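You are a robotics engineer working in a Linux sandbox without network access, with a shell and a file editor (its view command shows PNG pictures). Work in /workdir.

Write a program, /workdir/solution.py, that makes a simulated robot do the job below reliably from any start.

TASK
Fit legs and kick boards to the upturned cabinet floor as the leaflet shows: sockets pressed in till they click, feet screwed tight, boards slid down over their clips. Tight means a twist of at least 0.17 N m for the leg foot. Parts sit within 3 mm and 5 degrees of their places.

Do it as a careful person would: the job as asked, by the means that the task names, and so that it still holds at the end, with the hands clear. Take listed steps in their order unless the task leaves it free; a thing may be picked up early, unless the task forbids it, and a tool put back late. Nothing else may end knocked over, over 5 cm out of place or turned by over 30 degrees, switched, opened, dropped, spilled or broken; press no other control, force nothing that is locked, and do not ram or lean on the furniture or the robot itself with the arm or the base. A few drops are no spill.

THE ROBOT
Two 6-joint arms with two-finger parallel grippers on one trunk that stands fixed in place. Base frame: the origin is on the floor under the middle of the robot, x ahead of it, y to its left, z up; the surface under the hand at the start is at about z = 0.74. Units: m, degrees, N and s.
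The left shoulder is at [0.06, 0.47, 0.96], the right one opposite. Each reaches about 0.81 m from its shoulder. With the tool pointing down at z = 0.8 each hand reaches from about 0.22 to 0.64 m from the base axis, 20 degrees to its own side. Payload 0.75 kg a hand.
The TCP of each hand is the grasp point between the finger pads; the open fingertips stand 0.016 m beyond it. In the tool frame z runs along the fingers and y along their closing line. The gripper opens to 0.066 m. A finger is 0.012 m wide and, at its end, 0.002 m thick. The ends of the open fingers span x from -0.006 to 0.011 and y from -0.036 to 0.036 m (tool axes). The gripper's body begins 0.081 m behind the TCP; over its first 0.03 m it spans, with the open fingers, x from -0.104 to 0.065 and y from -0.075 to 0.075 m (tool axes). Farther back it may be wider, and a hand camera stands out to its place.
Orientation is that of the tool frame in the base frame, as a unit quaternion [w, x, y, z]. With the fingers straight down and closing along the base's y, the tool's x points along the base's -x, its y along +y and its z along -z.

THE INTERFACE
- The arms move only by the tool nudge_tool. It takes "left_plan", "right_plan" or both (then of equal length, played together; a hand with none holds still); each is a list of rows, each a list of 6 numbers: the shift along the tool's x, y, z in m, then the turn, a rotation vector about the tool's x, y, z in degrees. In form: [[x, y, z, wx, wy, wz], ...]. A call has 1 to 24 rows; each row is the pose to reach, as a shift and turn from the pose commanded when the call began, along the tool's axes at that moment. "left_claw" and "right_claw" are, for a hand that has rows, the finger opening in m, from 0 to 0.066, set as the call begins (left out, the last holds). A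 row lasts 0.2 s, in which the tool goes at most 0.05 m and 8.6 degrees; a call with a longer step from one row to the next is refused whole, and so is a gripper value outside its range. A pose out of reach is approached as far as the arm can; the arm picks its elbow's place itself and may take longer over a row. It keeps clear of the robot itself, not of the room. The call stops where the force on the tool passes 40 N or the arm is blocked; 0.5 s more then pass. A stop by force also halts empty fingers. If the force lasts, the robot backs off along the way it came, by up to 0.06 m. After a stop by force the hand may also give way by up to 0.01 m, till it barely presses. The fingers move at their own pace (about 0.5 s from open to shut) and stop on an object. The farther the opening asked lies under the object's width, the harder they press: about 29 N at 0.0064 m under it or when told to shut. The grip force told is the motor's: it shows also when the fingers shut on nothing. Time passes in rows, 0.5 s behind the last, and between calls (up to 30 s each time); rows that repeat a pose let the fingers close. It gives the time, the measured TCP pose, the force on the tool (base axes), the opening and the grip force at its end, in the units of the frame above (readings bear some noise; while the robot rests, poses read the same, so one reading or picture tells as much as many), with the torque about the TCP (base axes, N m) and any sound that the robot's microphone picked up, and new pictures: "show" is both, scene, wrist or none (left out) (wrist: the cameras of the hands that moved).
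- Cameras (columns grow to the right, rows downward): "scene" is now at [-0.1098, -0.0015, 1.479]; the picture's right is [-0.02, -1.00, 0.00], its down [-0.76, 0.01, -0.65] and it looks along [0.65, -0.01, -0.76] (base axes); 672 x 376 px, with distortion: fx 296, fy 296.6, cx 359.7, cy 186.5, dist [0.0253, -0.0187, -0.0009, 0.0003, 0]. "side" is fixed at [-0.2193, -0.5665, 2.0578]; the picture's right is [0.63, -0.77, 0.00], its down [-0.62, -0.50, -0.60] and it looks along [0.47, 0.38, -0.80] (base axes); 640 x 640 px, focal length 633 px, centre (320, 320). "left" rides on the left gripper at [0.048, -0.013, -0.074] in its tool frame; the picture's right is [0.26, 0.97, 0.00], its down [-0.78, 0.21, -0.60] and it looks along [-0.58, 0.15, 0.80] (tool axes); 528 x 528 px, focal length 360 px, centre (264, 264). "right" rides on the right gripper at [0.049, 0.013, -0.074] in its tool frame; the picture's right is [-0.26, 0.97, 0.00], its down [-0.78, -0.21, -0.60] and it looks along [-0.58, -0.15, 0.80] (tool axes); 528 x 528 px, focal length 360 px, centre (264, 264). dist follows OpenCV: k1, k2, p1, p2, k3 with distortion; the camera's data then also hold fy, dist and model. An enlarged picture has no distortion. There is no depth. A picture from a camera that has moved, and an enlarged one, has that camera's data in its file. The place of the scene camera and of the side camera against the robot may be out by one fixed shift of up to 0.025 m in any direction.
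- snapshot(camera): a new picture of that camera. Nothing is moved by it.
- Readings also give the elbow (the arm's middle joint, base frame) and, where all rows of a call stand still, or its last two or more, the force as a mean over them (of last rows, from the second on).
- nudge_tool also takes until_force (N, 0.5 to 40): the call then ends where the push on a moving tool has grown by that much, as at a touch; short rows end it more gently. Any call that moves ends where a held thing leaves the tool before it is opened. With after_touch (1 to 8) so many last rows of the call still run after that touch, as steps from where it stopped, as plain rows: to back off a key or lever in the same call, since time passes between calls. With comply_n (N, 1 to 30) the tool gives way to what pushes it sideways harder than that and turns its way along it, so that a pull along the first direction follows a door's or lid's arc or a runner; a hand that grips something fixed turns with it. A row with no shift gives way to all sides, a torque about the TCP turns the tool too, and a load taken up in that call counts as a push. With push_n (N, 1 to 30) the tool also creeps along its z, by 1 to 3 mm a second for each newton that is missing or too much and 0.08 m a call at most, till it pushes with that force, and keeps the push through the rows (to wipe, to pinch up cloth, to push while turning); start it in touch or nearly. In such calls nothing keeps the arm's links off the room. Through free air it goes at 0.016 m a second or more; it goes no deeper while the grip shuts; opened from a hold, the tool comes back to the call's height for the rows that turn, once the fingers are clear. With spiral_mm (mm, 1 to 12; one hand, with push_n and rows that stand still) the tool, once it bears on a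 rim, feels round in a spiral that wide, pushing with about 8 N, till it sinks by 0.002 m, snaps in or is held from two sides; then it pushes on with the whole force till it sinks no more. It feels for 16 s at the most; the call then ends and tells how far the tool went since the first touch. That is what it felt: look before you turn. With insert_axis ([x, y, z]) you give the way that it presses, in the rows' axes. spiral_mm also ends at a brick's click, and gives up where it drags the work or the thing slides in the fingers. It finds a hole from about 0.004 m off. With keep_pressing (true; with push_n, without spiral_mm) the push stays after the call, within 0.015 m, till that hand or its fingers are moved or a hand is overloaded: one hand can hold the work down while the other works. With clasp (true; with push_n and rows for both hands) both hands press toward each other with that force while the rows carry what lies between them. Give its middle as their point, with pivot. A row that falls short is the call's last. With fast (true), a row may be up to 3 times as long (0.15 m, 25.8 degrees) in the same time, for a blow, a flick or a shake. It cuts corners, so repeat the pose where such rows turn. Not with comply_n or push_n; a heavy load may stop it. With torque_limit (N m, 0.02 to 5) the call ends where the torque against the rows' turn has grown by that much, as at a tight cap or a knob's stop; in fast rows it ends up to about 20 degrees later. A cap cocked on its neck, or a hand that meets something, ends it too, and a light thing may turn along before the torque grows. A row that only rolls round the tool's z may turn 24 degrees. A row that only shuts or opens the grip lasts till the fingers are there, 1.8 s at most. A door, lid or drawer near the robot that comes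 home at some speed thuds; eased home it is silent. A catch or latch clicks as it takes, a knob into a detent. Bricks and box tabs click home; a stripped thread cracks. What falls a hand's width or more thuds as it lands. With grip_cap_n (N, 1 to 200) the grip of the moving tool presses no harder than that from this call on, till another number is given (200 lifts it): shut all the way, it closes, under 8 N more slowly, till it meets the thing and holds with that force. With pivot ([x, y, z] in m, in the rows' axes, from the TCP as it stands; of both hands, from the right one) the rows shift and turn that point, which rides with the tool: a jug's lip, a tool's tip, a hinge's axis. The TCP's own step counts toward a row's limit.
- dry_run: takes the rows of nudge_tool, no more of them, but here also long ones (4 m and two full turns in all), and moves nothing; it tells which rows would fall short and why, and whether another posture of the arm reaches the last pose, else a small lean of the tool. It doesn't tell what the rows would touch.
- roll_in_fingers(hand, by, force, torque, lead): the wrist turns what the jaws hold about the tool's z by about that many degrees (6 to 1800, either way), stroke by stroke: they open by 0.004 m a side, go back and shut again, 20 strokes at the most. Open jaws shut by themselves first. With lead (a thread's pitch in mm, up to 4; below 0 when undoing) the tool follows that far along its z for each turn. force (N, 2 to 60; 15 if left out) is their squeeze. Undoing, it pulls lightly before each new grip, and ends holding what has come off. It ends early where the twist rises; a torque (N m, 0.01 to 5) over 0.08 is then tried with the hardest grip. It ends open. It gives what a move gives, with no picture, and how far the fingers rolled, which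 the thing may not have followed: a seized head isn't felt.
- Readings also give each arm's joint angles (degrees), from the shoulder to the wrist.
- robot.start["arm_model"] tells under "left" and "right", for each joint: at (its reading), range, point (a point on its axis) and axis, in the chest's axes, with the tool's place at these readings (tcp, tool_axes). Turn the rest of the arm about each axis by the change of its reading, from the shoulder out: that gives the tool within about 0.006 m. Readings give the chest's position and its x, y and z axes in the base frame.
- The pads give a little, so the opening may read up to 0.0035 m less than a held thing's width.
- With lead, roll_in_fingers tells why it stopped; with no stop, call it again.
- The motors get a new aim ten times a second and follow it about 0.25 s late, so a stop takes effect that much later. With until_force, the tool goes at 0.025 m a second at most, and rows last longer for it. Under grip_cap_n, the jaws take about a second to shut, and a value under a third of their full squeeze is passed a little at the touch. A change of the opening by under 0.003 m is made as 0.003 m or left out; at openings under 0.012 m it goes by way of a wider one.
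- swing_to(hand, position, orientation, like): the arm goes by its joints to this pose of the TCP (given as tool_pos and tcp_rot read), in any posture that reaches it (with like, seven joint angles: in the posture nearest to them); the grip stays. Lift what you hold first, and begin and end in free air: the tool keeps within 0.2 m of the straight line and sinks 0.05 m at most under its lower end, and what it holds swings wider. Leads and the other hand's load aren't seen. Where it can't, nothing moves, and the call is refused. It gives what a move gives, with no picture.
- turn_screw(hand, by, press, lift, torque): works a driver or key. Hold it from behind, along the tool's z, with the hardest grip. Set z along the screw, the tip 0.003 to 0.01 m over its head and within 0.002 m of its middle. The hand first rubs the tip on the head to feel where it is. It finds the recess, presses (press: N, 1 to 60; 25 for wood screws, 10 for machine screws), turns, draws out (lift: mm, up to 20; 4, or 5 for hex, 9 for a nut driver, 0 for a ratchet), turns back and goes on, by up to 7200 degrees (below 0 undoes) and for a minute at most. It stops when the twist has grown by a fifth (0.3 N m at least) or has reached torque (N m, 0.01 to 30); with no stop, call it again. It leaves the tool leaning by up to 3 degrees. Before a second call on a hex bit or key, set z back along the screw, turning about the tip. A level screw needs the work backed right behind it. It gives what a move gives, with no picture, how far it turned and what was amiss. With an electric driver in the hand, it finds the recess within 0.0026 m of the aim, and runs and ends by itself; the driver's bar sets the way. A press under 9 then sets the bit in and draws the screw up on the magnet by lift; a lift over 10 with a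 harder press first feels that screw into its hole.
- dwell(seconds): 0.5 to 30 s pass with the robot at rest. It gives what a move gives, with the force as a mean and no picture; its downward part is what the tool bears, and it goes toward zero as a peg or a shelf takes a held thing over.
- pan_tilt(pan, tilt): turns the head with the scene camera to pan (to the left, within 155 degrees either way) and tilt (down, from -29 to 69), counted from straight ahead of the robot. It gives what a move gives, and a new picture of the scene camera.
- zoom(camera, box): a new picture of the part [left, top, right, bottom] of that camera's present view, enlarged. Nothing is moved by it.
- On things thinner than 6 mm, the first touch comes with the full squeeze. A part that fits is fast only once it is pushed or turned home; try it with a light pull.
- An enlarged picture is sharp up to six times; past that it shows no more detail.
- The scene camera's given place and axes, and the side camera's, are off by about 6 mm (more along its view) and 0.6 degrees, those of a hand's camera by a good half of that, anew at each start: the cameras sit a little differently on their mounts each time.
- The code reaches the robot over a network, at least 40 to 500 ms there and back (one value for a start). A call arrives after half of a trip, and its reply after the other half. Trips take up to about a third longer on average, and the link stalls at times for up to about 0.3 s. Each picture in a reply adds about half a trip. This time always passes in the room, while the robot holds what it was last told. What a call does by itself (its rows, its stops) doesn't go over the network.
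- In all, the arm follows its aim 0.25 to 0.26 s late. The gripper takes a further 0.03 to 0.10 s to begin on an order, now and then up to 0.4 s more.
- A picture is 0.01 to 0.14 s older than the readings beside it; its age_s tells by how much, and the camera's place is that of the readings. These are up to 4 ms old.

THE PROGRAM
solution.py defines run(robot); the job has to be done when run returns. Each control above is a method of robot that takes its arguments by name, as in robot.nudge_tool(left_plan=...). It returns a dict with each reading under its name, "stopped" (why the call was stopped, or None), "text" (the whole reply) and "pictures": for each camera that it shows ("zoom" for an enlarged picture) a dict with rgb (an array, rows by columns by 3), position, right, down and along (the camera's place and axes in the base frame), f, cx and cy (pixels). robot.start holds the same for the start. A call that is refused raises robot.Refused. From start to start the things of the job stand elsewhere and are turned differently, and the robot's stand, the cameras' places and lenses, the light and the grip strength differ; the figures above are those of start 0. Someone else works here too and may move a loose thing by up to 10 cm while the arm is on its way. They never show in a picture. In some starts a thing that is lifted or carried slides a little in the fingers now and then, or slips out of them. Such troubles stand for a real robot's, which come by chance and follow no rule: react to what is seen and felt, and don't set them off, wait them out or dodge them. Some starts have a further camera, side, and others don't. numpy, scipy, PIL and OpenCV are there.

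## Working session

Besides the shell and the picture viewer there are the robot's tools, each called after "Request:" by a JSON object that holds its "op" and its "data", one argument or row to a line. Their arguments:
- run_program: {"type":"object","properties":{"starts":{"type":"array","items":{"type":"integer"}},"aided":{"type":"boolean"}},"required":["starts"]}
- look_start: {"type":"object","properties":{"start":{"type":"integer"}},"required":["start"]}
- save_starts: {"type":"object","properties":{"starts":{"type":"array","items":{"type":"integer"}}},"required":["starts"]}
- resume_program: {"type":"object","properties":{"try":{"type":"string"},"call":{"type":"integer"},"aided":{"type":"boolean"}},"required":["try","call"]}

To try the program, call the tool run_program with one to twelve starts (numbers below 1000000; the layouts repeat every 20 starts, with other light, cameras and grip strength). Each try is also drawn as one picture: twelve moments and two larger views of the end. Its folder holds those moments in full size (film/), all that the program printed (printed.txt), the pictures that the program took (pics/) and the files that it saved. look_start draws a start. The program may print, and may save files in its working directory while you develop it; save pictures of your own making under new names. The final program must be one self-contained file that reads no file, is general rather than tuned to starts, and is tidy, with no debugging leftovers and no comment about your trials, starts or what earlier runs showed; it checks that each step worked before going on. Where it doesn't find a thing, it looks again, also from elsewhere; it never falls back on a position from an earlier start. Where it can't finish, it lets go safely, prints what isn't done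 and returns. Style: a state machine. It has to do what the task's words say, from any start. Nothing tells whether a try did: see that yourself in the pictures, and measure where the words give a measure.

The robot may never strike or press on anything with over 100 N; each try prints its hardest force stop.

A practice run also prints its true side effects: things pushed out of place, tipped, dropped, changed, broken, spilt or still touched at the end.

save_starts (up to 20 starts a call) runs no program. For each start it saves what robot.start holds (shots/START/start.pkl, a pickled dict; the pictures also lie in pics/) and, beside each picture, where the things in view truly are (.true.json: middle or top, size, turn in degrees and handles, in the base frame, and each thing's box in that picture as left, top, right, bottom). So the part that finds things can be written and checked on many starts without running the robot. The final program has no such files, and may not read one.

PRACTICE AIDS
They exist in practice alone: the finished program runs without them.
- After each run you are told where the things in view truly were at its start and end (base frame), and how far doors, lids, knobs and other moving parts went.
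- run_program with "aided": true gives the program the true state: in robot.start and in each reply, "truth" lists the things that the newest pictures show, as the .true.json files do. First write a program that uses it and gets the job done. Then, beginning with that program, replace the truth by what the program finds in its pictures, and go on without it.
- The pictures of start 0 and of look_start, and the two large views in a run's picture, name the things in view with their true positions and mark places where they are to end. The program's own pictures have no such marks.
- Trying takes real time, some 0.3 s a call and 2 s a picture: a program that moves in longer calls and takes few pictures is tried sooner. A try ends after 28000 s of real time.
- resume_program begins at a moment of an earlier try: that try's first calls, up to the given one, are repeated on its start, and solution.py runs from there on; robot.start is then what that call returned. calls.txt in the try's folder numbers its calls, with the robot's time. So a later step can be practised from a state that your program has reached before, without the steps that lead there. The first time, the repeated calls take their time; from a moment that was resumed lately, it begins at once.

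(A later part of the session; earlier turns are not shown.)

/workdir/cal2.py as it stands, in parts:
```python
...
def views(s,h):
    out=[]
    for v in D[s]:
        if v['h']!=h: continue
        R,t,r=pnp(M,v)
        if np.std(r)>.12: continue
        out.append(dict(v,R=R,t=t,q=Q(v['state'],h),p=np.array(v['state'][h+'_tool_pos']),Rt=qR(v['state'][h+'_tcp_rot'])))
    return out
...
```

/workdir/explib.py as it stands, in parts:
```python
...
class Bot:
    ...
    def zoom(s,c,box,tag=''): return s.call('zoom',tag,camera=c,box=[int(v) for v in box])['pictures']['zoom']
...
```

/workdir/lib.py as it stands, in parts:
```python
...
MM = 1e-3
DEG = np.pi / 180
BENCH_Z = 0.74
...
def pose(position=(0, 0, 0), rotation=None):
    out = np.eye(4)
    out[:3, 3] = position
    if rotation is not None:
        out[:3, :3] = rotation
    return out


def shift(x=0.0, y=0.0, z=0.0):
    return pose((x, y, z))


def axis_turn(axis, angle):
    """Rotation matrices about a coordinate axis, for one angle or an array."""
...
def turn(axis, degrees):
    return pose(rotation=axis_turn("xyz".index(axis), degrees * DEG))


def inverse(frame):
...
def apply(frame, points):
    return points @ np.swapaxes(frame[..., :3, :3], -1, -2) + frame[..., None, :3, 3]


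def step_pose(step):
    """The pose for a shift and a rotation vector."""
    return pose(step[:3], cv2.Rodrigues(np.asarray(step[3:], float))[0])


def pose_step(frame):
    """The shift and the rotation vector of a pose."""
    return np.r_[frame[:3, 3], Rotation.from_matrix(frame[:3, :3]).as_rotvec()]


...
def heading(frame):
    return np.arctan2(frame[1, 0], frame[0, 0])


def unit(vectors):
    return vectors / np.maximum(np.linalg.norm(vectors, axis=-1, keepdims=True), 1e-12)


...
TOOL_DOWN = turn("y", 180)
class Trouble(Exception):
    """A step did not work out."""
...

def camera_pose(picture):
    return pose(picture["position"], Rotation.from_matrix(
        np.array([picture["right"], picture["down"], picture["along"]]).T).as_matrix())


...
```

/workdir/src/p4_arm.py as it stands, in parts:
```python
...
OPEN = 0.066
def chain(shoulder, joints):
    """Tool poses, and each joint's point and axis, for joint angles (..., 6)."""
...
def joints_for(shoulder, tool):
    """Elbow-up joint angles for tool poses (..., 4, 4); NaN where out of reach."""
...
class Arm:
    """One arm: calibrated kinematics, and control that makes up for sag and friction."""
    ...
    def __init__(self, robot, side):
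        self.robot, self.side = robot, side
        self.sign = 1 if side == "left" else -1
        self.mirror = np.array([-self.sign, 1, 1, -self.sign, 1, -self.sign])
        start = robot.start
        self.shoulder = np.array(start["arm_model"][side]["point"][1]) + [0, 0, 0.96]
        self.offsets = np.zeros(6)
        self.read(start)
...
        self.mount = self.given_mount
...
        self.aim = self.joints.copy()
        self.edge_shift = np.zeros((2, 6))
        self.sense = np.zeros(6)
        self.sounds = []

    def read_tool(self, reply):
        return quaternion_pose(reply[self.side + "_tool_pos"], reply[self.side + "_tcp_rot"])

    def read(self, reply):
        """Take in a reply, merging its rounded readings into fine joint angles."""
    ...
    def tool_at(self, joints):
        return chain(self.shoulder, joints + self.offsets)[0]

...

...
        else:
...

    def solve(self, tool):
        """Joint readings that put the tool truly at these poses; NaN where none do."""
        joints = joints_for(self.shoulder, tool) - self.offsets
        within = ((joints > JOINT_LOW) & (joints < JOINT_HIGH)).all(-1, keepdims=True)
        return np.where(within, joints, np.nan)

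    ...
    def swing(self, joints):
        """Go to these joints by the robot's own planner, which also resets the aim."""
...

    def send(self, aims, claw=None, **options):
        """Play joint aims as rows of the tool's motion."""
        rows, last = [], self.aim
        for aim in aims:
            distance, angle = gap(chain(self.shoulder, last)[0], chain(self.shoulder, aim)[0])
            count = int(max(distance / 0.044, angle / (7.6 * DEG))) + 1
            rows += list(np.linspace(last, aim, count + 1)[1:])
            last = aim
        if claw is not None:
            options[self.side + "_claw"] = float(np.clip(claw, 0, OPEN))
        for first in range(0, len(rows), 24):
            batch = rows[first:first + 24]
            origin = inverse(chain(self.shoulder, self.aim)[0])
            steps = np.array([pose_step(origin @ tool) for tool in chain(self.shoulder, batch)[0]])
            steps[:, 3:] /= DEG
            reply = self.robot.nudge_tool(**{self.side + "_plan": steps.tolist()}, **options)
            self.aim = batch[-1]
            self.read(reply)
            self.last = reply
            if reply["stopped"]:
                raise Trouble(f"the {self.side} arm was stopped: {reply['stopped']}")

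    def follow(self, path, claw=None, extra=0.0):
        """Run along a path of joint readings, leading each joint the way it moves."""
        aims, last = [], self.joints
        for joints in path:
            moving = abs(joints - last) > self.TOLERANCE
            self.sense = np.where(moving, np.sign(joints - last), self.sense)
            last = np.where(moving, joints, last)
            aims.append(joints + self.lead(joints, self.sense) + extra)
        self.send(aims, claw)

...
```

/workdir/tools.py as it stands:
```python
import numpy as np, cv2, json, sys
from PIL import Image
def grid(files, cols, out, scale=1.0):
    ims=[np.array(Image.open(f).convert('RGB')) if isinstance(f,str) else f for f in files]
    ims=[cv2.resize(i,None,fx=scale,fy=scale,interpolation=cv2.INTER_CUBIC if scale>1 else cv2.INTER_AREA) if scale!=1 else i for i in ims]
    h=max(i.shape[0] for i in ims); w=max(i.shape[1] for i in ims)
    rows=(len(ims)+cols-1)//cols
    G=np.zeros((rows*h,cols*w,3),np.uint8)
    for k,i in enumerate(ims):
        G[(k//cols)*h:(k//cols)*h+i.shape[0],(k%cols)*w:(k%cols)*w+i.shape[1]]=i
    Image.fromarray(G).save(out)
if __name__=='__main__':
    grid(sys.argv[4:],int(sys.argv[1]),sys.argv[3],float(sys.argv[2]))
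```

View /workdir/tmp/a.png

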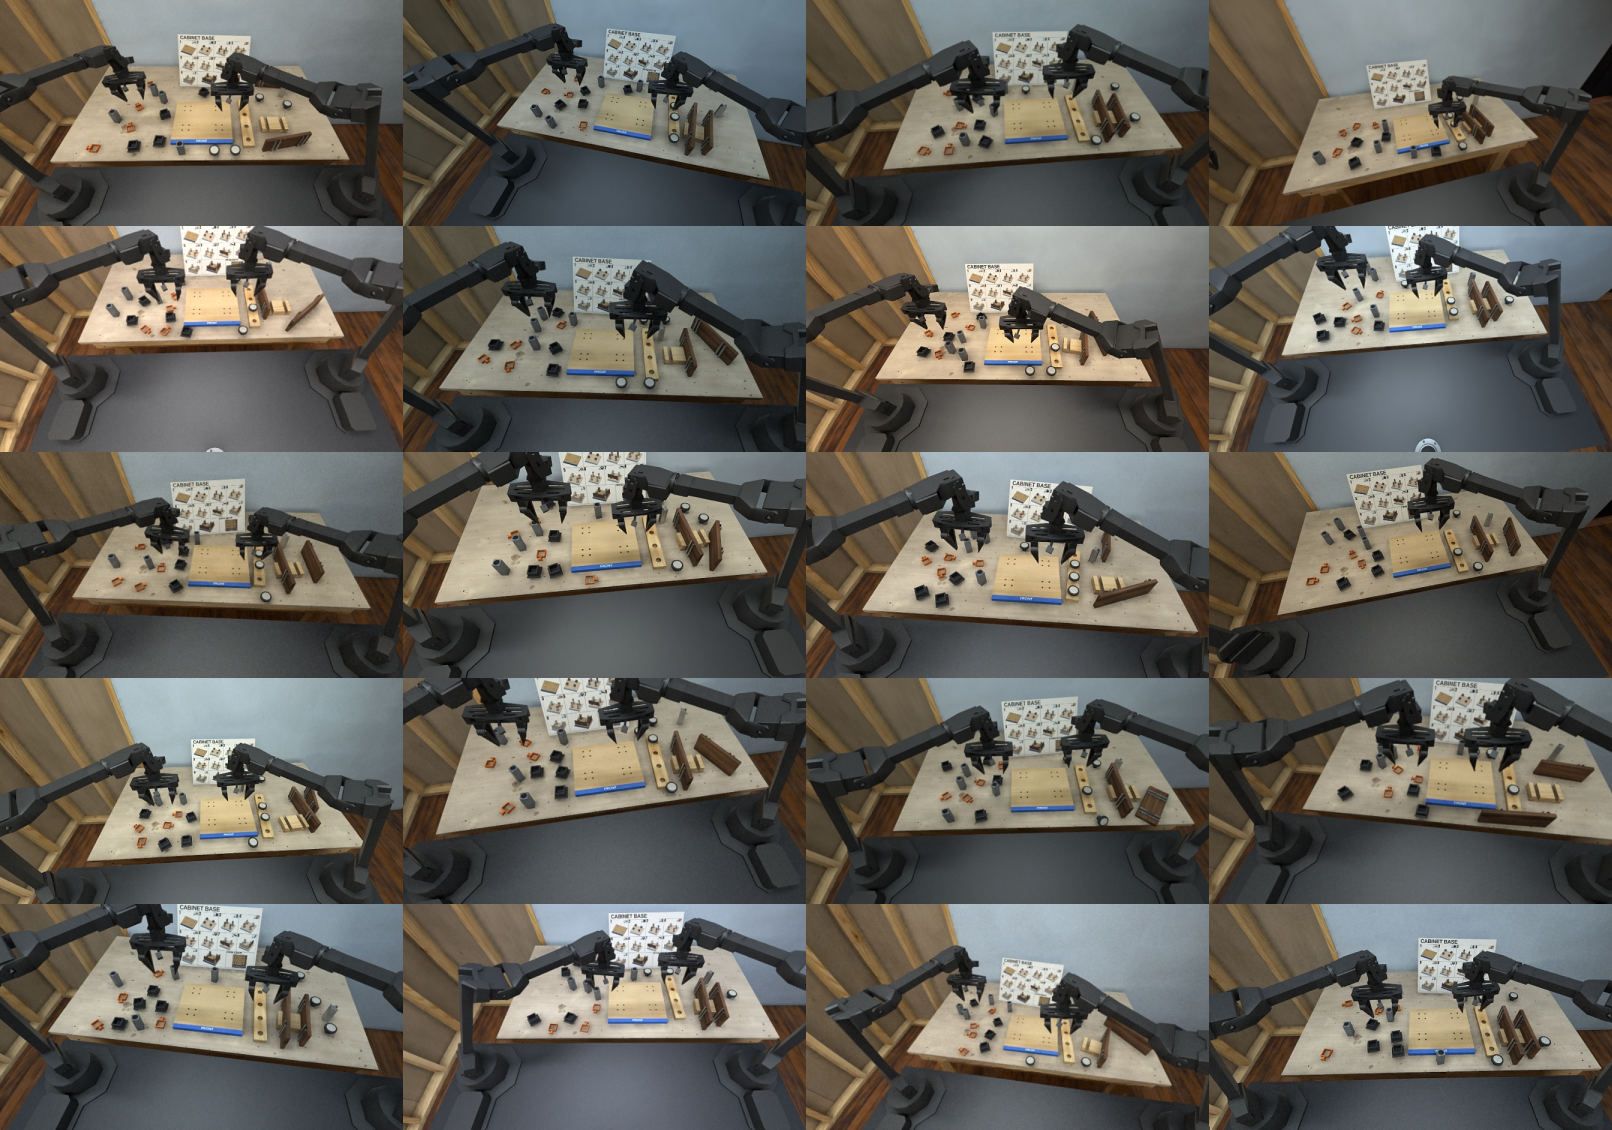

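```bash
cd /workdir
cat > build.py <<'EOF'
"""python3 build.py            -> solution.py (final)
   python3 build.py exp.py ... -> solution.py with recorder and the extra files
   python3 build.py lib        -> lib.py (for offline work)"""
import glob, sys
text = '\n\n'.join(open(f).read().strip('\n') + '\n' for f in sorted(glob.glob('/workdir/src/p*.py')))
open('/workdir/lib.py', 'w').write(text)
if sys.argv[1:] != ['lib']:
    if sys.argv[1:]:
        text += ''.join('\n\n' + open(f).read() for f in ['/workdir/dev_rec.py'] + sys.argv[1:])
    compile(text, 'solution.py', 'exec')
    open('/workdir/solution.py', 'w').write(text)
EOF
cat > src/p3_vision.py <<'EOF'
# ---------------------------------------------------------------- pictures

def camera_pose(picture):
    return pose(picture["position"], Rotation.from_matrix(
        np.array([picture["right"], picture["down"], picture["along"]]).T).as_matrix())


class View:
    """A picture without distortion, and the true pose of its camera."""

    def __init__(self, picture, frame):
        self.rgb, self.frame, self.focal = picture["rgb"], frame, picture["f"]
        self.centre = np.array([picture["cx"], picture["cy"]]) - 0.5
        self.size = np.array(self.rgb.shape[1::-1])

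    @property
    def eye(self):
        return self.frame[:3, 3]

    def pixels(self, points):
        local = (points - self.eye) @ self.frame[:3, :3]
        return self.focal * local[..., :2] / np.maximum(local[..., 2:], 1e-3) + self.centre

    def shows(self, pixels, margin=2):
        return ((pixels > margin) & (pixels < self.size - 1 - margin)).all(-1)

    def rays(self, pixels):
        flat = (pixels - self.centre) / self.focal
        return np.concatenate([flat, np.ones_like(flat[..., :1])], -1) @ self.frame[:3, :3].T

    def on_level(self, pixels, height):
        rays = self.rays(pixels)
        return self.eye + rays * (height - self.eye[2]) / rays[..., 2:]


def dark_spots(view):
    """Centres of small dark spots on light wood."""
    grey = cv2.GaussianBlur(view.rgb[..., 0].astype(np.float32), (0, 0), 0.6)
    ground = cv2.morphologyEx(grey, cv2.MORPH_CLOSE, np.ones((25, 25), np.uint8))
    count, labels, stats, _ = cv2.connectedComponentsWithStats((grey < 0.68 * ground).astype(np.uint8))
    spots = []
    for label in range(1, count):
        x, y, w, h, area = stats[label]
        if not (8 <= area <= 500 and area > 0.55 * w * h
                and view.shows(np.array([[x, y], [x + w, y + h]]), 4).all()):
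            continue
        window = np.s_[y - 4:y + h + 4, x - 4:x + w + 4]
        spot = (labels[window] == label).astype(np.uint8)
        near = cv2.dilate(spot, np.ones((5, 5), np.uint8)) > 0
        ring = (cv2.dilate(spot, np.ones((9, 9), np.uint8)) > 0) & ~near
        level = np.median(grey[window][ring])
        weights = np.clip((0.95 * level - grey[window]) / (0.45 * level), 0, 1) * near
        if grey[window][ring].min() > 0.85 * level and weights.sum() > 3:
            spots.append((np.mgrid[window] * weights).sum((1, 2))[::-1] / weights.sum())
    return np.reshape(spots, (-1, 2))


def find_holes(view, least=11):
    """The camera's pose in the floor's frame, from the floor's sixteen holes; else None."""
    spots = dark_spots(view)
    if len(spots) < least:
        return None
    seen = view.on_level(spots, FLOOR_Z)[:, :2]
    pattern = HOLES[:, :2] @ axis_turn(2, np.arange(-21, 22, 3) * DEG)[:, :2, :2]
    guesses = (pattern[:, None] - pattern[:, :, None])[:, :, None] + seen[:, None]
    guesses = guesses.reshape(-1, len(HOLES), 2)
    misses = np.linalg.norm(guesses[:, :, None] - seen, axis=-1).min(2)
    for guess in guesses[np.argsort(np.minimum(misses, 14 * MM).sum(1))[:12]]:
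        for limit in (13 * MM, 8 * MM, 5 * MM):
            distances = np.linalg.norm(guess[:, None] - seen, axis=-1)
            nearest, hit = distances.argmin(1), distances.min(1) < limit
            plane = np.c_[HOLES[:, :2], np.ones(len(HOLES))]
            guess = plane @ np.linalg.lstsq(plane[hit], seen[nearest[hit]])[0]
        if len(set(nearest[hit])) < least:
            continue
        flat = (spots[nearest[hit]] - view.centre) / view.focal
        _, spin, place = cv2.solvePnP(HOLES[hit], flat, np.eye(3), None, flags=cv2.SOLVEPNP_IPPE)
        spin, place = cv2.solvePnPRefineLM(HOLES[hit], flat, np.eye(3), None, spin, place)
        floor = step_pose(np.r_[place.ravel(), spin.ravel()])
        local = apply(floor, HOLES[hit])
        if abs(local[:, :2] / local[:, 2:] - flat).max() * view.focal < 0.6:
            return inverse(floor)
    return None
EOF
cat > src/p2_shapes.py <<'EOF'
# ---------------------------------------------------------------- things

FLOOR_Z = BENCH_Z + 18 * MM
CORNERS = np.array([[-1, 1, 0], [-1, -1, 0], [1, -1, 0], [1, 1, 0]])
LEGS = CORNERS * [65 * MM, 85 * MM, 0]
HOLES = (LEGS[:, None] + CORNERS * 16 * MM).reshape(-1, 3)
EOF
python3 - <<'EOF'
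s=open('/workdir/src/p4_arm.py').read()
s=s[:s.index('def camera_pose')].rstrip()+'\n'
s=s.replace('''        self.given_mount = inverse(self.read_tool(start)) @ camera_pose(start["pictures"][side])
        self.mount = self.given_mount
        self.read(start)
''','''        self.read(start)
        self.given_mount = inverse(self.tool) @ camera_pose(start["pictures"][side])
        self.mount = self.given_mount
        self.lens = start["pictures"][side]
''')
s=s.replace('''    def solve(self, tool):''','''    def look(self, box=None):
        """A picture from the hand's camera, whole or a box of it enlarged."""
        if box is None:
            picture = self.robot.snapshot(camera=self.side)["pictures"][self.side]
        else:
            picture = self.robot.zoom(camera=self.side, box=box)["pictures"]["zoom"]
        joints = joints_for(self.shoulder, camera_pose(picture) @ inverse(self.given_mount))
        if abs(joints - self.joints).max() < 3 * DEG:
            self.joints = joints
        return View(picture, self.tool @ self.mount)

    def solve(self, tool):''')
open('/workdir/src/p4_arm.py','w').write(s)
EOF
cat > src/p5_calib.py <<'EOF'
# ---------------------------------------------------------------- calibration

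class Head:
    """The scene camera, set to look over the bench."""

    def __init__(self, robot):
        self.robot = robot
        picture = robot.pan_tilt(pan=0, tilt=52)["pictures"]["scene"]
        self.correction = np.eye(4)
        self.whole = View(picture, camera_pose(picture))

    def look(self, points):
        """An enlarged picture that takes in these points."""
        pixels = self.whole.pixels(np.asarray(points))
        size = self.whole.size
        half = np.clip((np.ptp(pixels, axis=0) / size).max(), 1 / 6, 1) * size / 2
        middle = np.clip((pixels.min(0) + pixels.max(0)) / 2, half, size - half)
        box = np.r_[middle - half, middle + half].round().astype(int).tolist()
        picture = self.robot.zoom(camera="scene", box=box)["pictures"]["zoom"]
        return View(picture, self.correction @ camera_pose(picture))

    def settle(self, given, true):
        self.correction = true @ inverse(given) @ self.correction
        self.whole.frame = true @ inverse(given) @ self.whole.frame


def level_pose(x, y, z, angle):
    return pose((x, y, z), axis_turn(2, angle))


def sight_floor(head):
    """The head camera's pose as given, and its pose in the floor's frame."""
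    for x, y in itertools.product((0.48, 0.58, 0.40), (-0.05, -0.2, 0.1)):
        view = head.look([x, y, FLOOR_Z] + CORNERS * [0.2, 0.3, 0])
        camera = find_holes(view, least=9)
        if camera is not None:
            closer = head.look(apply(view.frame @ inverse(camera), HOLES * 1.35))
            better = find_holes(closer, least=9)
            return view.frame, camera if better is None else better
    raise Trouble("the cabinet floor was not found")


def calibration_joints(arm, floor, count):
    """Well spread postures in which the hand's camera looks at the floor from on high."""
    random = np.random.default_rng(0)
    turns = Rotation.from_euler("ZYX", random.uniform((-130, -45, -14), (30, 25, 14), (600, 3))
                                * [arm.sign, 1, 1], degrees=True).as_matrix() @ TOOL_DOWN[:3, :3]
    sight = arm.mount[:3, 3] + random.uniform(0.27, 0.36, (600, 1)) * unit(arm.mount[:3, 2] + [0.3, 0, 0.22])
    tools = np.array([pose(floor[:3, 3] - spin @ reach, spin) for spin, reach in zip(turns, sight)])
    joints = arm.solve(tools)
    joints = joints[np.isfinite(joints[:, 0]) & (tools[:, 2, 3] > 0.94) & (tools[:, 0, 3] < 0.62)
                    & (tools[:, 0, 3] > 0.24) & (joints[:, 2] > 40 * DEG)]
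    chosen = [joints[0]]
    scale = joints.std(0)
    while len(chosen) < count:
        spread = np.linalg.norm((joints[:, None] - chosen) / scale, axis=-1).min(1)
        chosen.append(joints[spread.argmax()])
    return sorted(chosen, key=lambda one: one[5])


def fit_calibration(arms, sights, floor):
    """Set each arm's joint offsets and camera mount; give the floor's pose and the misfit."""
    def misfits(values):
        floor = level_pose(values[0], values[1], FLOOR_Z, values[2])
        out = []
        for arm, own in zip(arms, values[3:].reshape(-1, 12)):
            arm.offsets, arm.mount = own[:6], arm.given_mount @ step_pose(own[6:])
            out.append(0.3 * own / np.repeat([0.06, 0.004, 0.007], [6, 3, 3]))
            out += [pose_step(inverse(floor @ camera) @ arm.tool_at(joints) @ arm.mount)
                    / np.repeat([MM, DEG / 3], 3) for joints, camera in sights[arm.side]]
        return np.concatenate(out)

    start = np.r_[floor[:2, 3], heading(floor), np.zeros(12 * len(arms))]
    values = least_squares(misfits, start, x_scale=0.01, loss="soft_l1").x
    return level_pose(values[0], values[1], FLOOR_Z, values[2]), np.sqrt(np.mean(misfits(values) ** 2))
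EOF
cat > dev_rec.py <<'EOF'
import pickle as _pk, time as _tm, traceback as _tb
np.set_printoptions(precision=2, suppress=True, linewidth=170)
class Recorder:
    def __init__(s, robot):
        s._r = robot; s.start = robot.start; s.Refused = robot.Refused; s.log = []; s.tag = ''; s.t0 = _tm.time(); s.truth = {}; s.out = open('o.txt', 'w')
    def __getattr__(s, name):
        f = getattr(s._r, name)
        def call(**k):
            r = f(**k)
            s.log.append(dict(name=name, tag=s.tag, args=k, reply=r))
            return r
        return call
    def say(s, *a):
        print(f'[{len(s.log)}]', *a, file=s.out, flush=True)
    def save(s, **more):
        _pk.dump(dict(start=s.start, log=s.log, **more), open('log.pkl', 'wb'))
def startup(robot, count=8):
    arms = [Arm(robot, 'left'), Arm(robot, 'right')]
    for a in arms:
        a.park = a.solve(shift(.25, .55 * a.sign, 1.05) @ TOOL_DOWN); a.swing(a.park)
    head = Head(robot); given, camera = sight_floor(head); floor = given @ inverse(camera); sights = {}
    for a in arms:
        sights[a.side] = []
        for q in calibration_joints(a, floor, count):
            a.follow([q, q], claw=0.0)
            c = find_holes(a.look())
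            if c is not None: sights[a.side].append((a.joints, c))
        a.follow([a.park], claw=OPEN)
    floor, misfit = fit_calibration(arms, sights, floor); head.settle(given, floor @ camera)
    robot.say('floor', floor[:3, 3] * 1e3, heading(floor) / DEG, 'misfit', misfit, [len(v) for v in sights.values()], [a.offsets / DEG for a in arms])
    robot.cal = dict(floor=floor, sights=sights, correction=head.correction, offsets={a.side: a.offsets for a in arms}, mount={a.side: a.mount for a in arms}, given={a.side: a.given_mount for a in arms})
    return arms, head, floor
EOF
cat > exp9.py <<'EOF'
def keep(views, tag, v, **more):
    views.append(dict(tag=tag, rgb=v.rgb, frame=v.frame, f=v.focal, cx=v.centre[0] + .5, cy=v.centre[1] + .5, **more))
def run(robot):
    robot = Recorder(robot); views = []
    try:
        arms, head, floor = startup(robot)
        for x0, x1 in ((.22, .56), (.5, .88)):
            for y in (.48, .16, -.16, -.48):
                keep(views, 'tile', head.look([[x, y + dy, z] for x in (x0, x1) for dy in (-.21, .21) for z in (.74, .83)]), truth=robot.log[-1]['reply'].get('truth'))
        keep(views, 'leaf', head.look(apply(floor, np.array([[.3, -.17, 0], [.36, .17, .26]]))))
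    finally:
        _pk.dump(dict(views=views, cal=robot.cal), open('views.pkl', 'wb'))
EOF
python3 build.py exp9.py
```

```text
(no output)
```

Request:
{"op": "run_program", "data": {
  "starts": [0,3],
  "aided": true
}}

```text
start 0: the program crashed; ended at 5 s after 6 calls; force stops 0; side effects: none; picture: runs/011_start0/film.png
truly, at the start (base frame, m): leg post middle [0.671, 0.342, 0.78], turned -5.0 degrees; leg post middle [0.285, 0.141, 0.78], turned -83.0 degrees; leg post middle [0.472, 0.499, 0.78], turned 76.0 degrees; leg post middle [0.61, 0.279, 0.78], turned -123.0 degrees; kick board clip middle [0.569, 0.416, 0.747], turned 128.0 degrees; kick board clip middle [0.427, 0.42, 0.747], turned 111.0 degrees; kick board clip middle [0.307, 0.559, 0.747], turned 176.0 degrees; kick board clip middle [0.756, 0.391, 0.747], turned -66.0 degrees; long kick board middle [0.731, -0.405, 0.785], turned 83.0 degrees; short kick board middle [0.308, -0.344, 0.785], turned 101.0 degrees; corner trim middle [0.658, -0.416, 0.785], turned -128.0 degrees; leg socket middle [0.335, 0.252, 0.76], turned -94.0 degrees; leg socket middle [0.309, 0.366, 0.76], turned -83.0 degrees; leg socket middle [0.671, 0.05, 0.76], turned -35.0 degrees; leg socket middle [0.501, 0.255, 0.76], turned -158.0 degrees; leg foot middle [0.563, -0.42, 0.759], turned -98.0 degrees
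truly, at the end (base frame, m): leg post middle [0.671, 0.342, 0.78], turned -5.0 degrees; leg post middle [0.285, 0.141, 0.78], turned -83.0 degrees; leg post middle [0.472, 0.499, 0.78], turned 76.0 degrees; leg post middle [0.61, 0.279, 0.78], turned -123.0 degrees; kick board clip middle [0.569, 0.416, 0.747], turned 128.0 degrees; kick board clip middle [0.427, 0.42, 0.747], turned 111.0 degrees; kick board clip middle [0.307, 0.559, 0.747], turned 176.0 degrees; kick board clip middle [0.756, 0.391, 0.747], turned -66.0 degrees; long kick board middle [0.731, -0.405, 0.785], turned 83.0 degrees; short kick board middle [0.308, -0.344, 0.785], turned 101.0 degrees; corner trim middle [0.658, -0.416, 0.785], turned -128.0 degrees; leg socket middle [0.335, 0.252, 0.76], turned -94.0 degrees; leg socket middle [0.309, 0.366, 0.76], turned -83.0 degrees; leg socket middle [0.671, 0.05, 0.76], turned -35.0 degrees; leg socket middle [0.501, 0.255, 0.76], turned -158.0 degrees; leg foot middle [0.563, -0.42, 0.759], turned -98.0 degrees
Traceback (most recent call last):
  File "solution.py", line 519, in run
    arms, head, floor = startup(robot)
                        ~~~~~~~^^^^^^^
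  File "solution.py", line 504, in startup
    a.follow([q, q], claw=0.0)
    ~~~~~~~~^^^^^^^^^^^^^^^^^^
  File "solution.py", line 375, in follow
    self.send(aims, claw)
    ~~~~~~~~~^^^^^^^^^^^^
  File "solution.py", line 360, in send
    reply = self.robot.nudge_tool(**{self.side + "_plan": steps.tolist()}, **options)
  File "solution.py", line 488, in call
    r = f(**k)
Refused: row 8 steps farther than a row can; nothing moved

During handling of the above exception, another exception occurred:

Traceback (most recent call last):
  File "solution.py", line 525, in run
    _pk.dump(dict(views=views, cal=robot.cal), open('views.pkl', 'wb'))
    ~~~~~~~~^^^^^^^^^^^^^^^^^^^^^^^^^^^^^^^^^^^^^^^^^^^^^^^^^^^^^^^^^^^
AttributeError: Can't get local object 'Recorder.__getattr__.<locals>.call'

start 3: the program crashed; ended at 7 s after 6 calls; force stops 0; side effects: none; picture: runs/011_start3/film.png
truly, at the start (base frame, m): leg post middle [0.392, -0.084, 0.78], turned 85.0 degrees; leg post middle [0.472, 0.386, 0.78], turned 7.0 degrees; leg post middle [0.472, 0.098, 0.78], turned 1.0 degrees; leg post middle [0.621, 0.049, 0.78], turned -93.0 degrees; kick board clip middle [0.65, 0.304, 0.747], turned -63.0 degrees; kick board clip middle [0.511, 0.32, 0.747], turned -113.0 degrees; kick board clip middle [0.689, 0.231, 0.747], turned -107.0 degrees; kick board clip middle [0.671, 0.114, 0.747], turned 106.0 degrees; long kick board middle [0.505, -0.45, 0.793], turned 8.0 degrees; short kick board middle [0.516, -0.525, 0.793], turned 8.0 degrees; corner trim middle [0.722, -0.606, 0.785], turned -146.0 degrees; leg socket middle [0.381, -0.204, 0.76], turned -11.0 degrees; leg socket middle [0.415, 0.218, 0.76], turned 21.0 degrees; leg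 socket middle [0.548, 0.053, 0.76], turned -9.0 degrees; leg socket middle [0.547, 0.216, 0.76], turned 60.0 degrees; leg foot middle [0.373, -0.352, 0.759], turned 140.0 degrees
truly, at the end (base frame, m): leg post middle [0.392, -0.084, 0.78], turned 85.0 degrees; leg post middle [0.472, 0.386, 0.78], turned 7.0 degrees; leg post middle [0.472, 0.098, 0.78], turned 1.0 degrees; leg post middle [0.621, 0.049, 0.78], turned -93.0 degrees; kick board clip middle [0.65, 0.304, 0.747], turned -63.0 degrees; kick board clip middle [0.511, 0.32, 0.747], turned -113.0 degrees; kick board clip middle [0.689, 0.231, 0.747], turned -107.0 degrees; kick board clip middle [0.671, 0.114, 0.747], turned 106.0 degrees; long kick board middle [0.505, -0.45, 0.793], turned 8.0 degrees; short kick board middle [0.516, -0.525, 0.793], turned 8.0 degrees; corner trim middle [0.722, -0.606, 0.785], turned -146.0 degrees; leg socket middle [0.381, -0.204, 0.76], turned -11.0 degrees; leg socket middle [0.415, 0.218, 0.76], turned 21.0 degrees; leg socket middle [0.548, 0.053, 0.76], turned -9.0 degrees; leg socket middle [0.547, 0.216, 0.76], turned 60.0 degrees; leg foot middle [0.373, -0.352, 0.759], turned 140.0 degrees
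Traceback (most recent call last):
  File "solution.py", line 519, in run
    arms, head, floor = startup(robot)
                        ~~~~~~~^^^^^^^
  File "solution.py", line 504, in startup
    a.follow([q, q], claw=0.0)
    ~~~~~~~~^^^^^^^^^^^^^^^^^^
  File "solution.py", line 375, in follow
    self.send(aims, claw)
    ~~~~~~~~~^^^^^^^^^^^^
  File "solution.py", line 360, in send
    reply = self.robot.nudge_tool(**{self.side + "_plan": steps.tolist()}, **options)
  File "solution.py", line 488, in call
    r = f(**k)
Refused: row 8 steps farther than a row can; nothing moved

During handling of the above exception, another exception occurred:

Traceback (most recent call last):
  File "solution.py", line 525, in run
    _pk.dump(dict(views=views, cal=robot.cal), open('views.pkl', 'wb'))
    ~~~~~~~~^^^^^^^^^^^^^^^^^^^^^^^^^^^^^^^^^^^^^^^^^^^^^^^^^^^^^^^^^^^
AttributeError: Can't get local object 'Recorder.__getattr__.<locals>.call'
```

```bash
cd /workdir && python3 - <<'EOF'
s=open('/workdir/src/p4_arm.py').read()
a=s.index('    def send(self'); b=s.index('    def follow(self')
s=s[:a]+'''    def rows_to(self, aims):
        """Split a path of joint aims into steps that a row can take."""
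        rows, last = [], self.aim
        for aim in aims:
            for count in itertools.count(1):
                between = np.linspace(last, aim, count + 1)
                tools = chain(self.shoulder, between)[0]
                steps = pose_step(inverse(tools[:-1]) @ tools[1:])
                if np.linalg.norm(steps.reshape(-1, 2, 3) / [[0.046], [7.4 * DEG]], axis=2).max() < 1:
                    break
            rows += list(between[1:])
            last = aim
        return np.array(rows)

    def send(self, aims, claw=None, **options):
        """Play joint aims as rows of the tool's motion."""
        rows = self.rows_to(aims)
        if claw is not None:
            options[self.side + "_claw"] = float(np.clip(claw, 0, OPEN))
        while len(rows):
            steps = pose_step(inverse(chain(self.shoulder, self.aim)[0]) @ chain(self.shoulder, rows[:24])[0])
            steps[:, 3:] /= DEG
            count = np.argmax(np.r_[np.linalg.norm(steps[:, 3:], axis=1) > 100, True])
            reply = self.robot.nudge_tool(**{self.side + "_plan": steps[:count].tolist()}, **options)
            self.aim, rows = rows[count - 1], rows[count:]
            self.read(reply)
            self.last = reply
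            if reply["stopped"]:
                raise Trouble(f"the {self.side} arm was stopped: {reply['stopped']}")

'''+s[b:]
open('/workdir/src/p4_arm.py','w').write(s)
s=open('/workdir/src/p1_base.py').read()
s=s.replace('''    return np.r_[frame[:3, 3], Rotation.from_matrix(frame[:3, :3]).as_rotvec()]''','''    return np.concatenate([frame[..., :3, 3], Rotation.from_matrix(frame[..., :3, :3]).as_rotvec()], -1)''')
open('/workdir/src/p1_base.py','w').write(s)
s=open('/workdir/exp9.py').read()
s=s.replace('''    finally:
        _pk.dump(dict(views=views, cal=robot.cal), open('views.pkl', 'wb'))''','''    except Exception:
        print(_tb.format_exc()[-500:])
    _pk.dump(dict(views=views, cal=robot.__dict__.get('cal')), open('views.pkl', 'wb'))''')
open('/workdir/exp9.py','w').write(s)
EOF
python3 build.py exp9.py && python3 - <<'EOF'
import sys; sys.path.insert(0,'/workdir')
from lib import *
import pickle
class R: pass
r=R(); r.start=pickle.load(open('/workdir/shots/3/start.pkl','rb'))
def nudge(**k):
    p=np.array(k.get('left_plan') or k.get('right_plan')); d=np.diff(np.r_[np.zeros((1,6)),p],axis=0)
    print(len(p),np.linalg.norm(d[:,:3],axis=1).max().round(3),np.linalg.norm(d[:,3:],axis=1).max().round(2),end='; '); return dict(r.start,stopped=None)
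r.nudge_tool=nudge
for s in('left','right'):
    a=Arm(r,s); Q=calibration_joints(a,level_pose(.53,-.17,.758,0),8); print(np.round(np.array(Q)/DEG))
    for q in Q: a.follow([q,q])
EOF
```

```text
[[-62.  42.  49.  10.  63.  -9.]
 [-61.  37.  64.  13.  48.  -4.]
 [-54.  29.  77.  -6.  38.   4.]
 [-52.  40.  57.  -9.  52.   6.]
 [-54.  45.  47.  -3.  60.  25.]
 [-47.  37.  57. -16.  60.  29.]
 [-43.  49.  41. -24.  67.  30.]
 [-43.  45.  43. -20.  70.  50.]]
24 0.044 3.02; 1 0.0 0.0; 3 0.014 4.74; 4 0.014 5.08; 2 0.038 5.14; 5 0.002 6.3; 3 0.026 6.27; 3 0.023 3.88; 5 0.009 5.76; [[  16.   14.   95.   20.   60. -103.]
 [   8.   39.   50.   24.   99.  -95.]
 [  47.   42.   43.  -22.  101.  -79.]
 [  22.  -11.  134.   33.   28.  -56.]
 [  44.   -3.  118.  -14.   40.   14.]
 [  50.   21.   85.  -20.   65.   39.]
 [  31.   36.   53.    8.   86.   50.]
 [  56.   38.   52.  -23.   90.   76.]]
14 0.011 7.3; 3 0.012 6.95; 4 0.032 6.9; 9 0.028 6.68; 17 0.02 7.21; 5 0.023 6.06; 5 0.026 6.1; 9 0.013 6.54; 6 0.029 6.13; 
```

```bash
cd /workdir && sed -i 's/random.uniform(0.27, 0.36, (600, 1))/random.uniform(0.27, 0.42, (600, 1))/' src/p5_calib.py && cat > exp10.py <<'EOF'
def keep(views, tag, v, **more):
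    views.append(dict(tag=tag, rgb=v.rgb, frame=v.frame, f=v.focal, cx=v.centre[0] + .5, cy=v.centre[1] + .5, **more))
def run(robot):
    robot = Recorder(robot); views = []
    try:
        arms, head, floor = startup(robot); a, b = arms
        for x0, x1 in ((.22, .56), (.5, .88)):
            for y in (.48, .16, -.16, -.48):
                keep(views, 'tile', head.look([[x, y + dy, z] for x in (x0, x1) for dy in (-.21, .21) for z in (.74, .83)]), truth=robot.log[-1]['reply'].get('truth'))
        truth = {}
        for v in views:
            for t in v['truth']: truth[(t['name'], tuple(t['centre']))] = t
        C = np.array([.36, .08, 1.02])
        for T0 in (turn('y', 28), turn('y', -10), turn('x', -50) @ turn('y', 20)):
            for roll in range(-180, 180, 30):
                T = pose(C) @ T0 @ TOOL_DOWN @ turn('z', roll) @ shift(z=.06); q = a.solve(T)
                if np.isnan(q[0]): continue
                a.follow([q, q]); keep(views, 'hand', head.look(C + np.array([[0, .14, .16], [0, -.14, -.13]])), tool=a.tool, gap=a.opening)
        for c in (.066, .05, .04, .03, .015, 0):
            a.send([a.aim] * 3, claw=c); keep(views, 'fingers', a.look(), tool=a.tool, gap=a.opening)
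        a.follow([a.park], claw=OPEN)
        rng = np.random.default_rng(0)
        for (name, c), t in truth.items():
            arm = a if c[1] > 0 else b; n = 0; c = np.array(c)
            if 'post' in name or 'clip' in name or 'socket' in name:
                if sum(v['tag'] == name for v in views) >= 8: continue
            for k in range(400):
                if n >= (8 if 'board' in name or 'trim' in name else 4): break
                aim = c.copy(); half = .04
                if 'board' in name:
                    aim += axis_turn(2, t['yaw'] * DEG) @ [(-1) ** n * (t['size'][0] / 2 - .04), 0, .03]; half = .06
                if 'trim' in name or 'post' in name: aim[2] += .02; half = .05
                R = (turn('z', rng.uniform(-180, 180)) @ turn('y', -rng.uniform(-28, 42)) @ TOOL_DOWN)[:3, :3]
                T = pose(aim - R @ (arm.mount[:3, 3] + rng.uniform(.17, .22) * unit(arm.mount[:3, 2] + [.1, 0, .07])), R); q = arm.solve(T)
                if np.isnan(q[0]) or T[2, 3] < .87 or q[2] < 35 * DEG or (T[0, 3] > .66 and abs(T[1, 3] - .05) < .33): continue
                up = arm.solve(shift(z=.05) @ T); up0 = arm.solve(shift(z=.05) @ arm.tool)
                if np.isnan(up[0]): continue
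                arm.follow(([] if np.isnan(up0[0]) else [up0]) + [up, q, q, q]); v = arm.look(); n += 1
                p = v.pixels(aim); w = v.focal * half / np.linalg.norm(aim - v.eye)
                keep(views, name, arm.look(np.clip(np.r_[p - w, p + w], 0, 528).round().astype(int).tolist()), truth=t, tool=arm.tool, gap=arm.opening)
                keep(views, 'wide ' + name, v, truth=t, tool=arm.tool, gap=arm.opening)
            if n: arm.follow([up, arm.park])
    except Exception:
        print(_tb.format_exc()[-500:])
    _pk.dump(dict(views=views, cal=robot.__dict__.get('cal')), open('views.pkl', 'wb'))
EOF
python3 build.py exp10.py
```

```text
(no output)
```

Request:
{"op": "run_program", "data": {
  "starts": [0],
  "aided": true
}}

```text
start 0: the program ran to its end; ended at 475 s after 339 calls; force stops 0; side effects: none; picture: runs/012_start0/film.png
truly, at the start (base frame, m): leg post middle [0.671, 0.342, 0.78], turned -5.0 degrees; leg post middle [0.285, 0.141, 0.78], turned -83.0 degrees; leg post middle [0.472, 0.499, 0.78], turned 76.0 degrees; leg post middle [0.61, 0.279, 0.78], turned -123.0 degrees; kick board clip middle [0.569, 0.416, 0.747], turned 128.0 degrees; kick board clip middle [0.427, 0.42, 0.747], turned 111.0 degrees; kick board clip middle [0.307, 0.559, 0.747], turned 176.0 degrees; kick board clip middle [0.756, 0.391, 0.747], turned -66.0 degrees; long kick board middle [0.731, -0.405, 0.785], turned 83.0 degrees; short kick board middle [0.308, -0.344, 0.785], turned 101.0 degrees; corner trim middle [0.658, -0.416, 0.785], turned -128.0 degrees; leg socket middle [0.335, 0.252, 0.76], turned -94.0 degrees; leg socket middle [0.309, 0.366, 0.76], turned -83.0 degrees; leg socket middle [0.671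, 0.05, 0.76], turned -35.0 degrees; leg socket middle [0.501, 0.255, 0.76], turned -158.0 degrees; leg foot middle [0.563, -0.42, 0.759], turned -98.0 degrees
truly, at the end (base frame, m): leg post middle [0.671, 0.342, 0.78], turned -5.0 degrees; leg post middle [0.285, 0.141, 0.78], turned -83.0 degrees; leg post middle [0.472, 0.499, 0.78], turned 76.0 degrees; leg post middle [0.61, 0.279, 0.78], turned -123.0 degrees; kick board clip middle [0.569, 0.416, 0.747], turned 128.0 degrees; kick board clip middle [0.427, 0.42, 0.747], turned 111.0 degrees; kick board clip middle [0.307, 0.559, 0.747], turned 176.0 degrees; kick board clip middle [0.756, 0.391, 0.747], turned -66.0 degrees; long kick board middle [0.731, -0.405, 0.785], turned 83.0 degrees; short kick board middle [0.308, -0.344, 0.785], turned 101.0 degrees; corner trim middle [0.658, -0.416, 0.785], turned -128.0 degrees; leg socket middle [0.335, 0.252, 0.76], turned -94.0 degrees; leg socket middle [0.309, 0.366, 0.76], turned -83.0 degrees; leg socket middle [0.671, 0.05, 0.76], turned -35.0 degrees; leg socket middle [0.501, 0.255, 0.76], turned -158.0 degrees; leg foot middle [0.563, -0.42, 0.759], turned -98.0 degrees
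```

```bash
cd /workdir
cat runs/012_start0/o.txt; cat > dv.py <<'EOF'
from lib import *
import pickle
from tools import grid
np.set_printoptions(precision=2, suppress=True, linewidth=170)
def load(run):
    D=pickle.load(open(f'/workdir/runs/{run}/views.pkl','rb')); out=[]
    for d in D['views']:
        v=View(d,d['frame']); v.d=d; v.tag=d['tag']; out.append(v)
    return out,D['cal']
EOF
python3 -c "
from dv import *
import collections
V,cal=load('012_start0'); print(collections.Counter(v.tag for v in V))
H=[v.rgb for v in V if v.tag=='hand']; grid(H[::3],3,'tmp/a.png',.8)
grid([v.rgb for v in V if v.tag=='fingers'],3,'tmp/b.png',.7)
"
```

```text
[42] floor [480.45  47.33 758.  ] -0.4580215596741446 misfit 0.2048169775347579 [3, 6] [array([ 1.59, -0.28,  0.27, -5.15, -0.1 , -1.98]), array([-1.08, -0.29,  0.29,  1.69,  1.36,  0.51])]
Counter({'hand': 34, 'tile': 8, 'leg post': 8, 'wide leg post': 8, 'kick board clip': 8, 'wide kick board clip': 8, 'long kick board': 8, 'wide long kick board': 8, 'short kick board': 8, 'wide short kick board': 8, 'corner trim': 8, 'wide corner trim': 8, 'leg socket': 8, 'wide leg socket': 8, 'fingers': 6, 'leg foot': 4, 'wide leg foot': 4})
```

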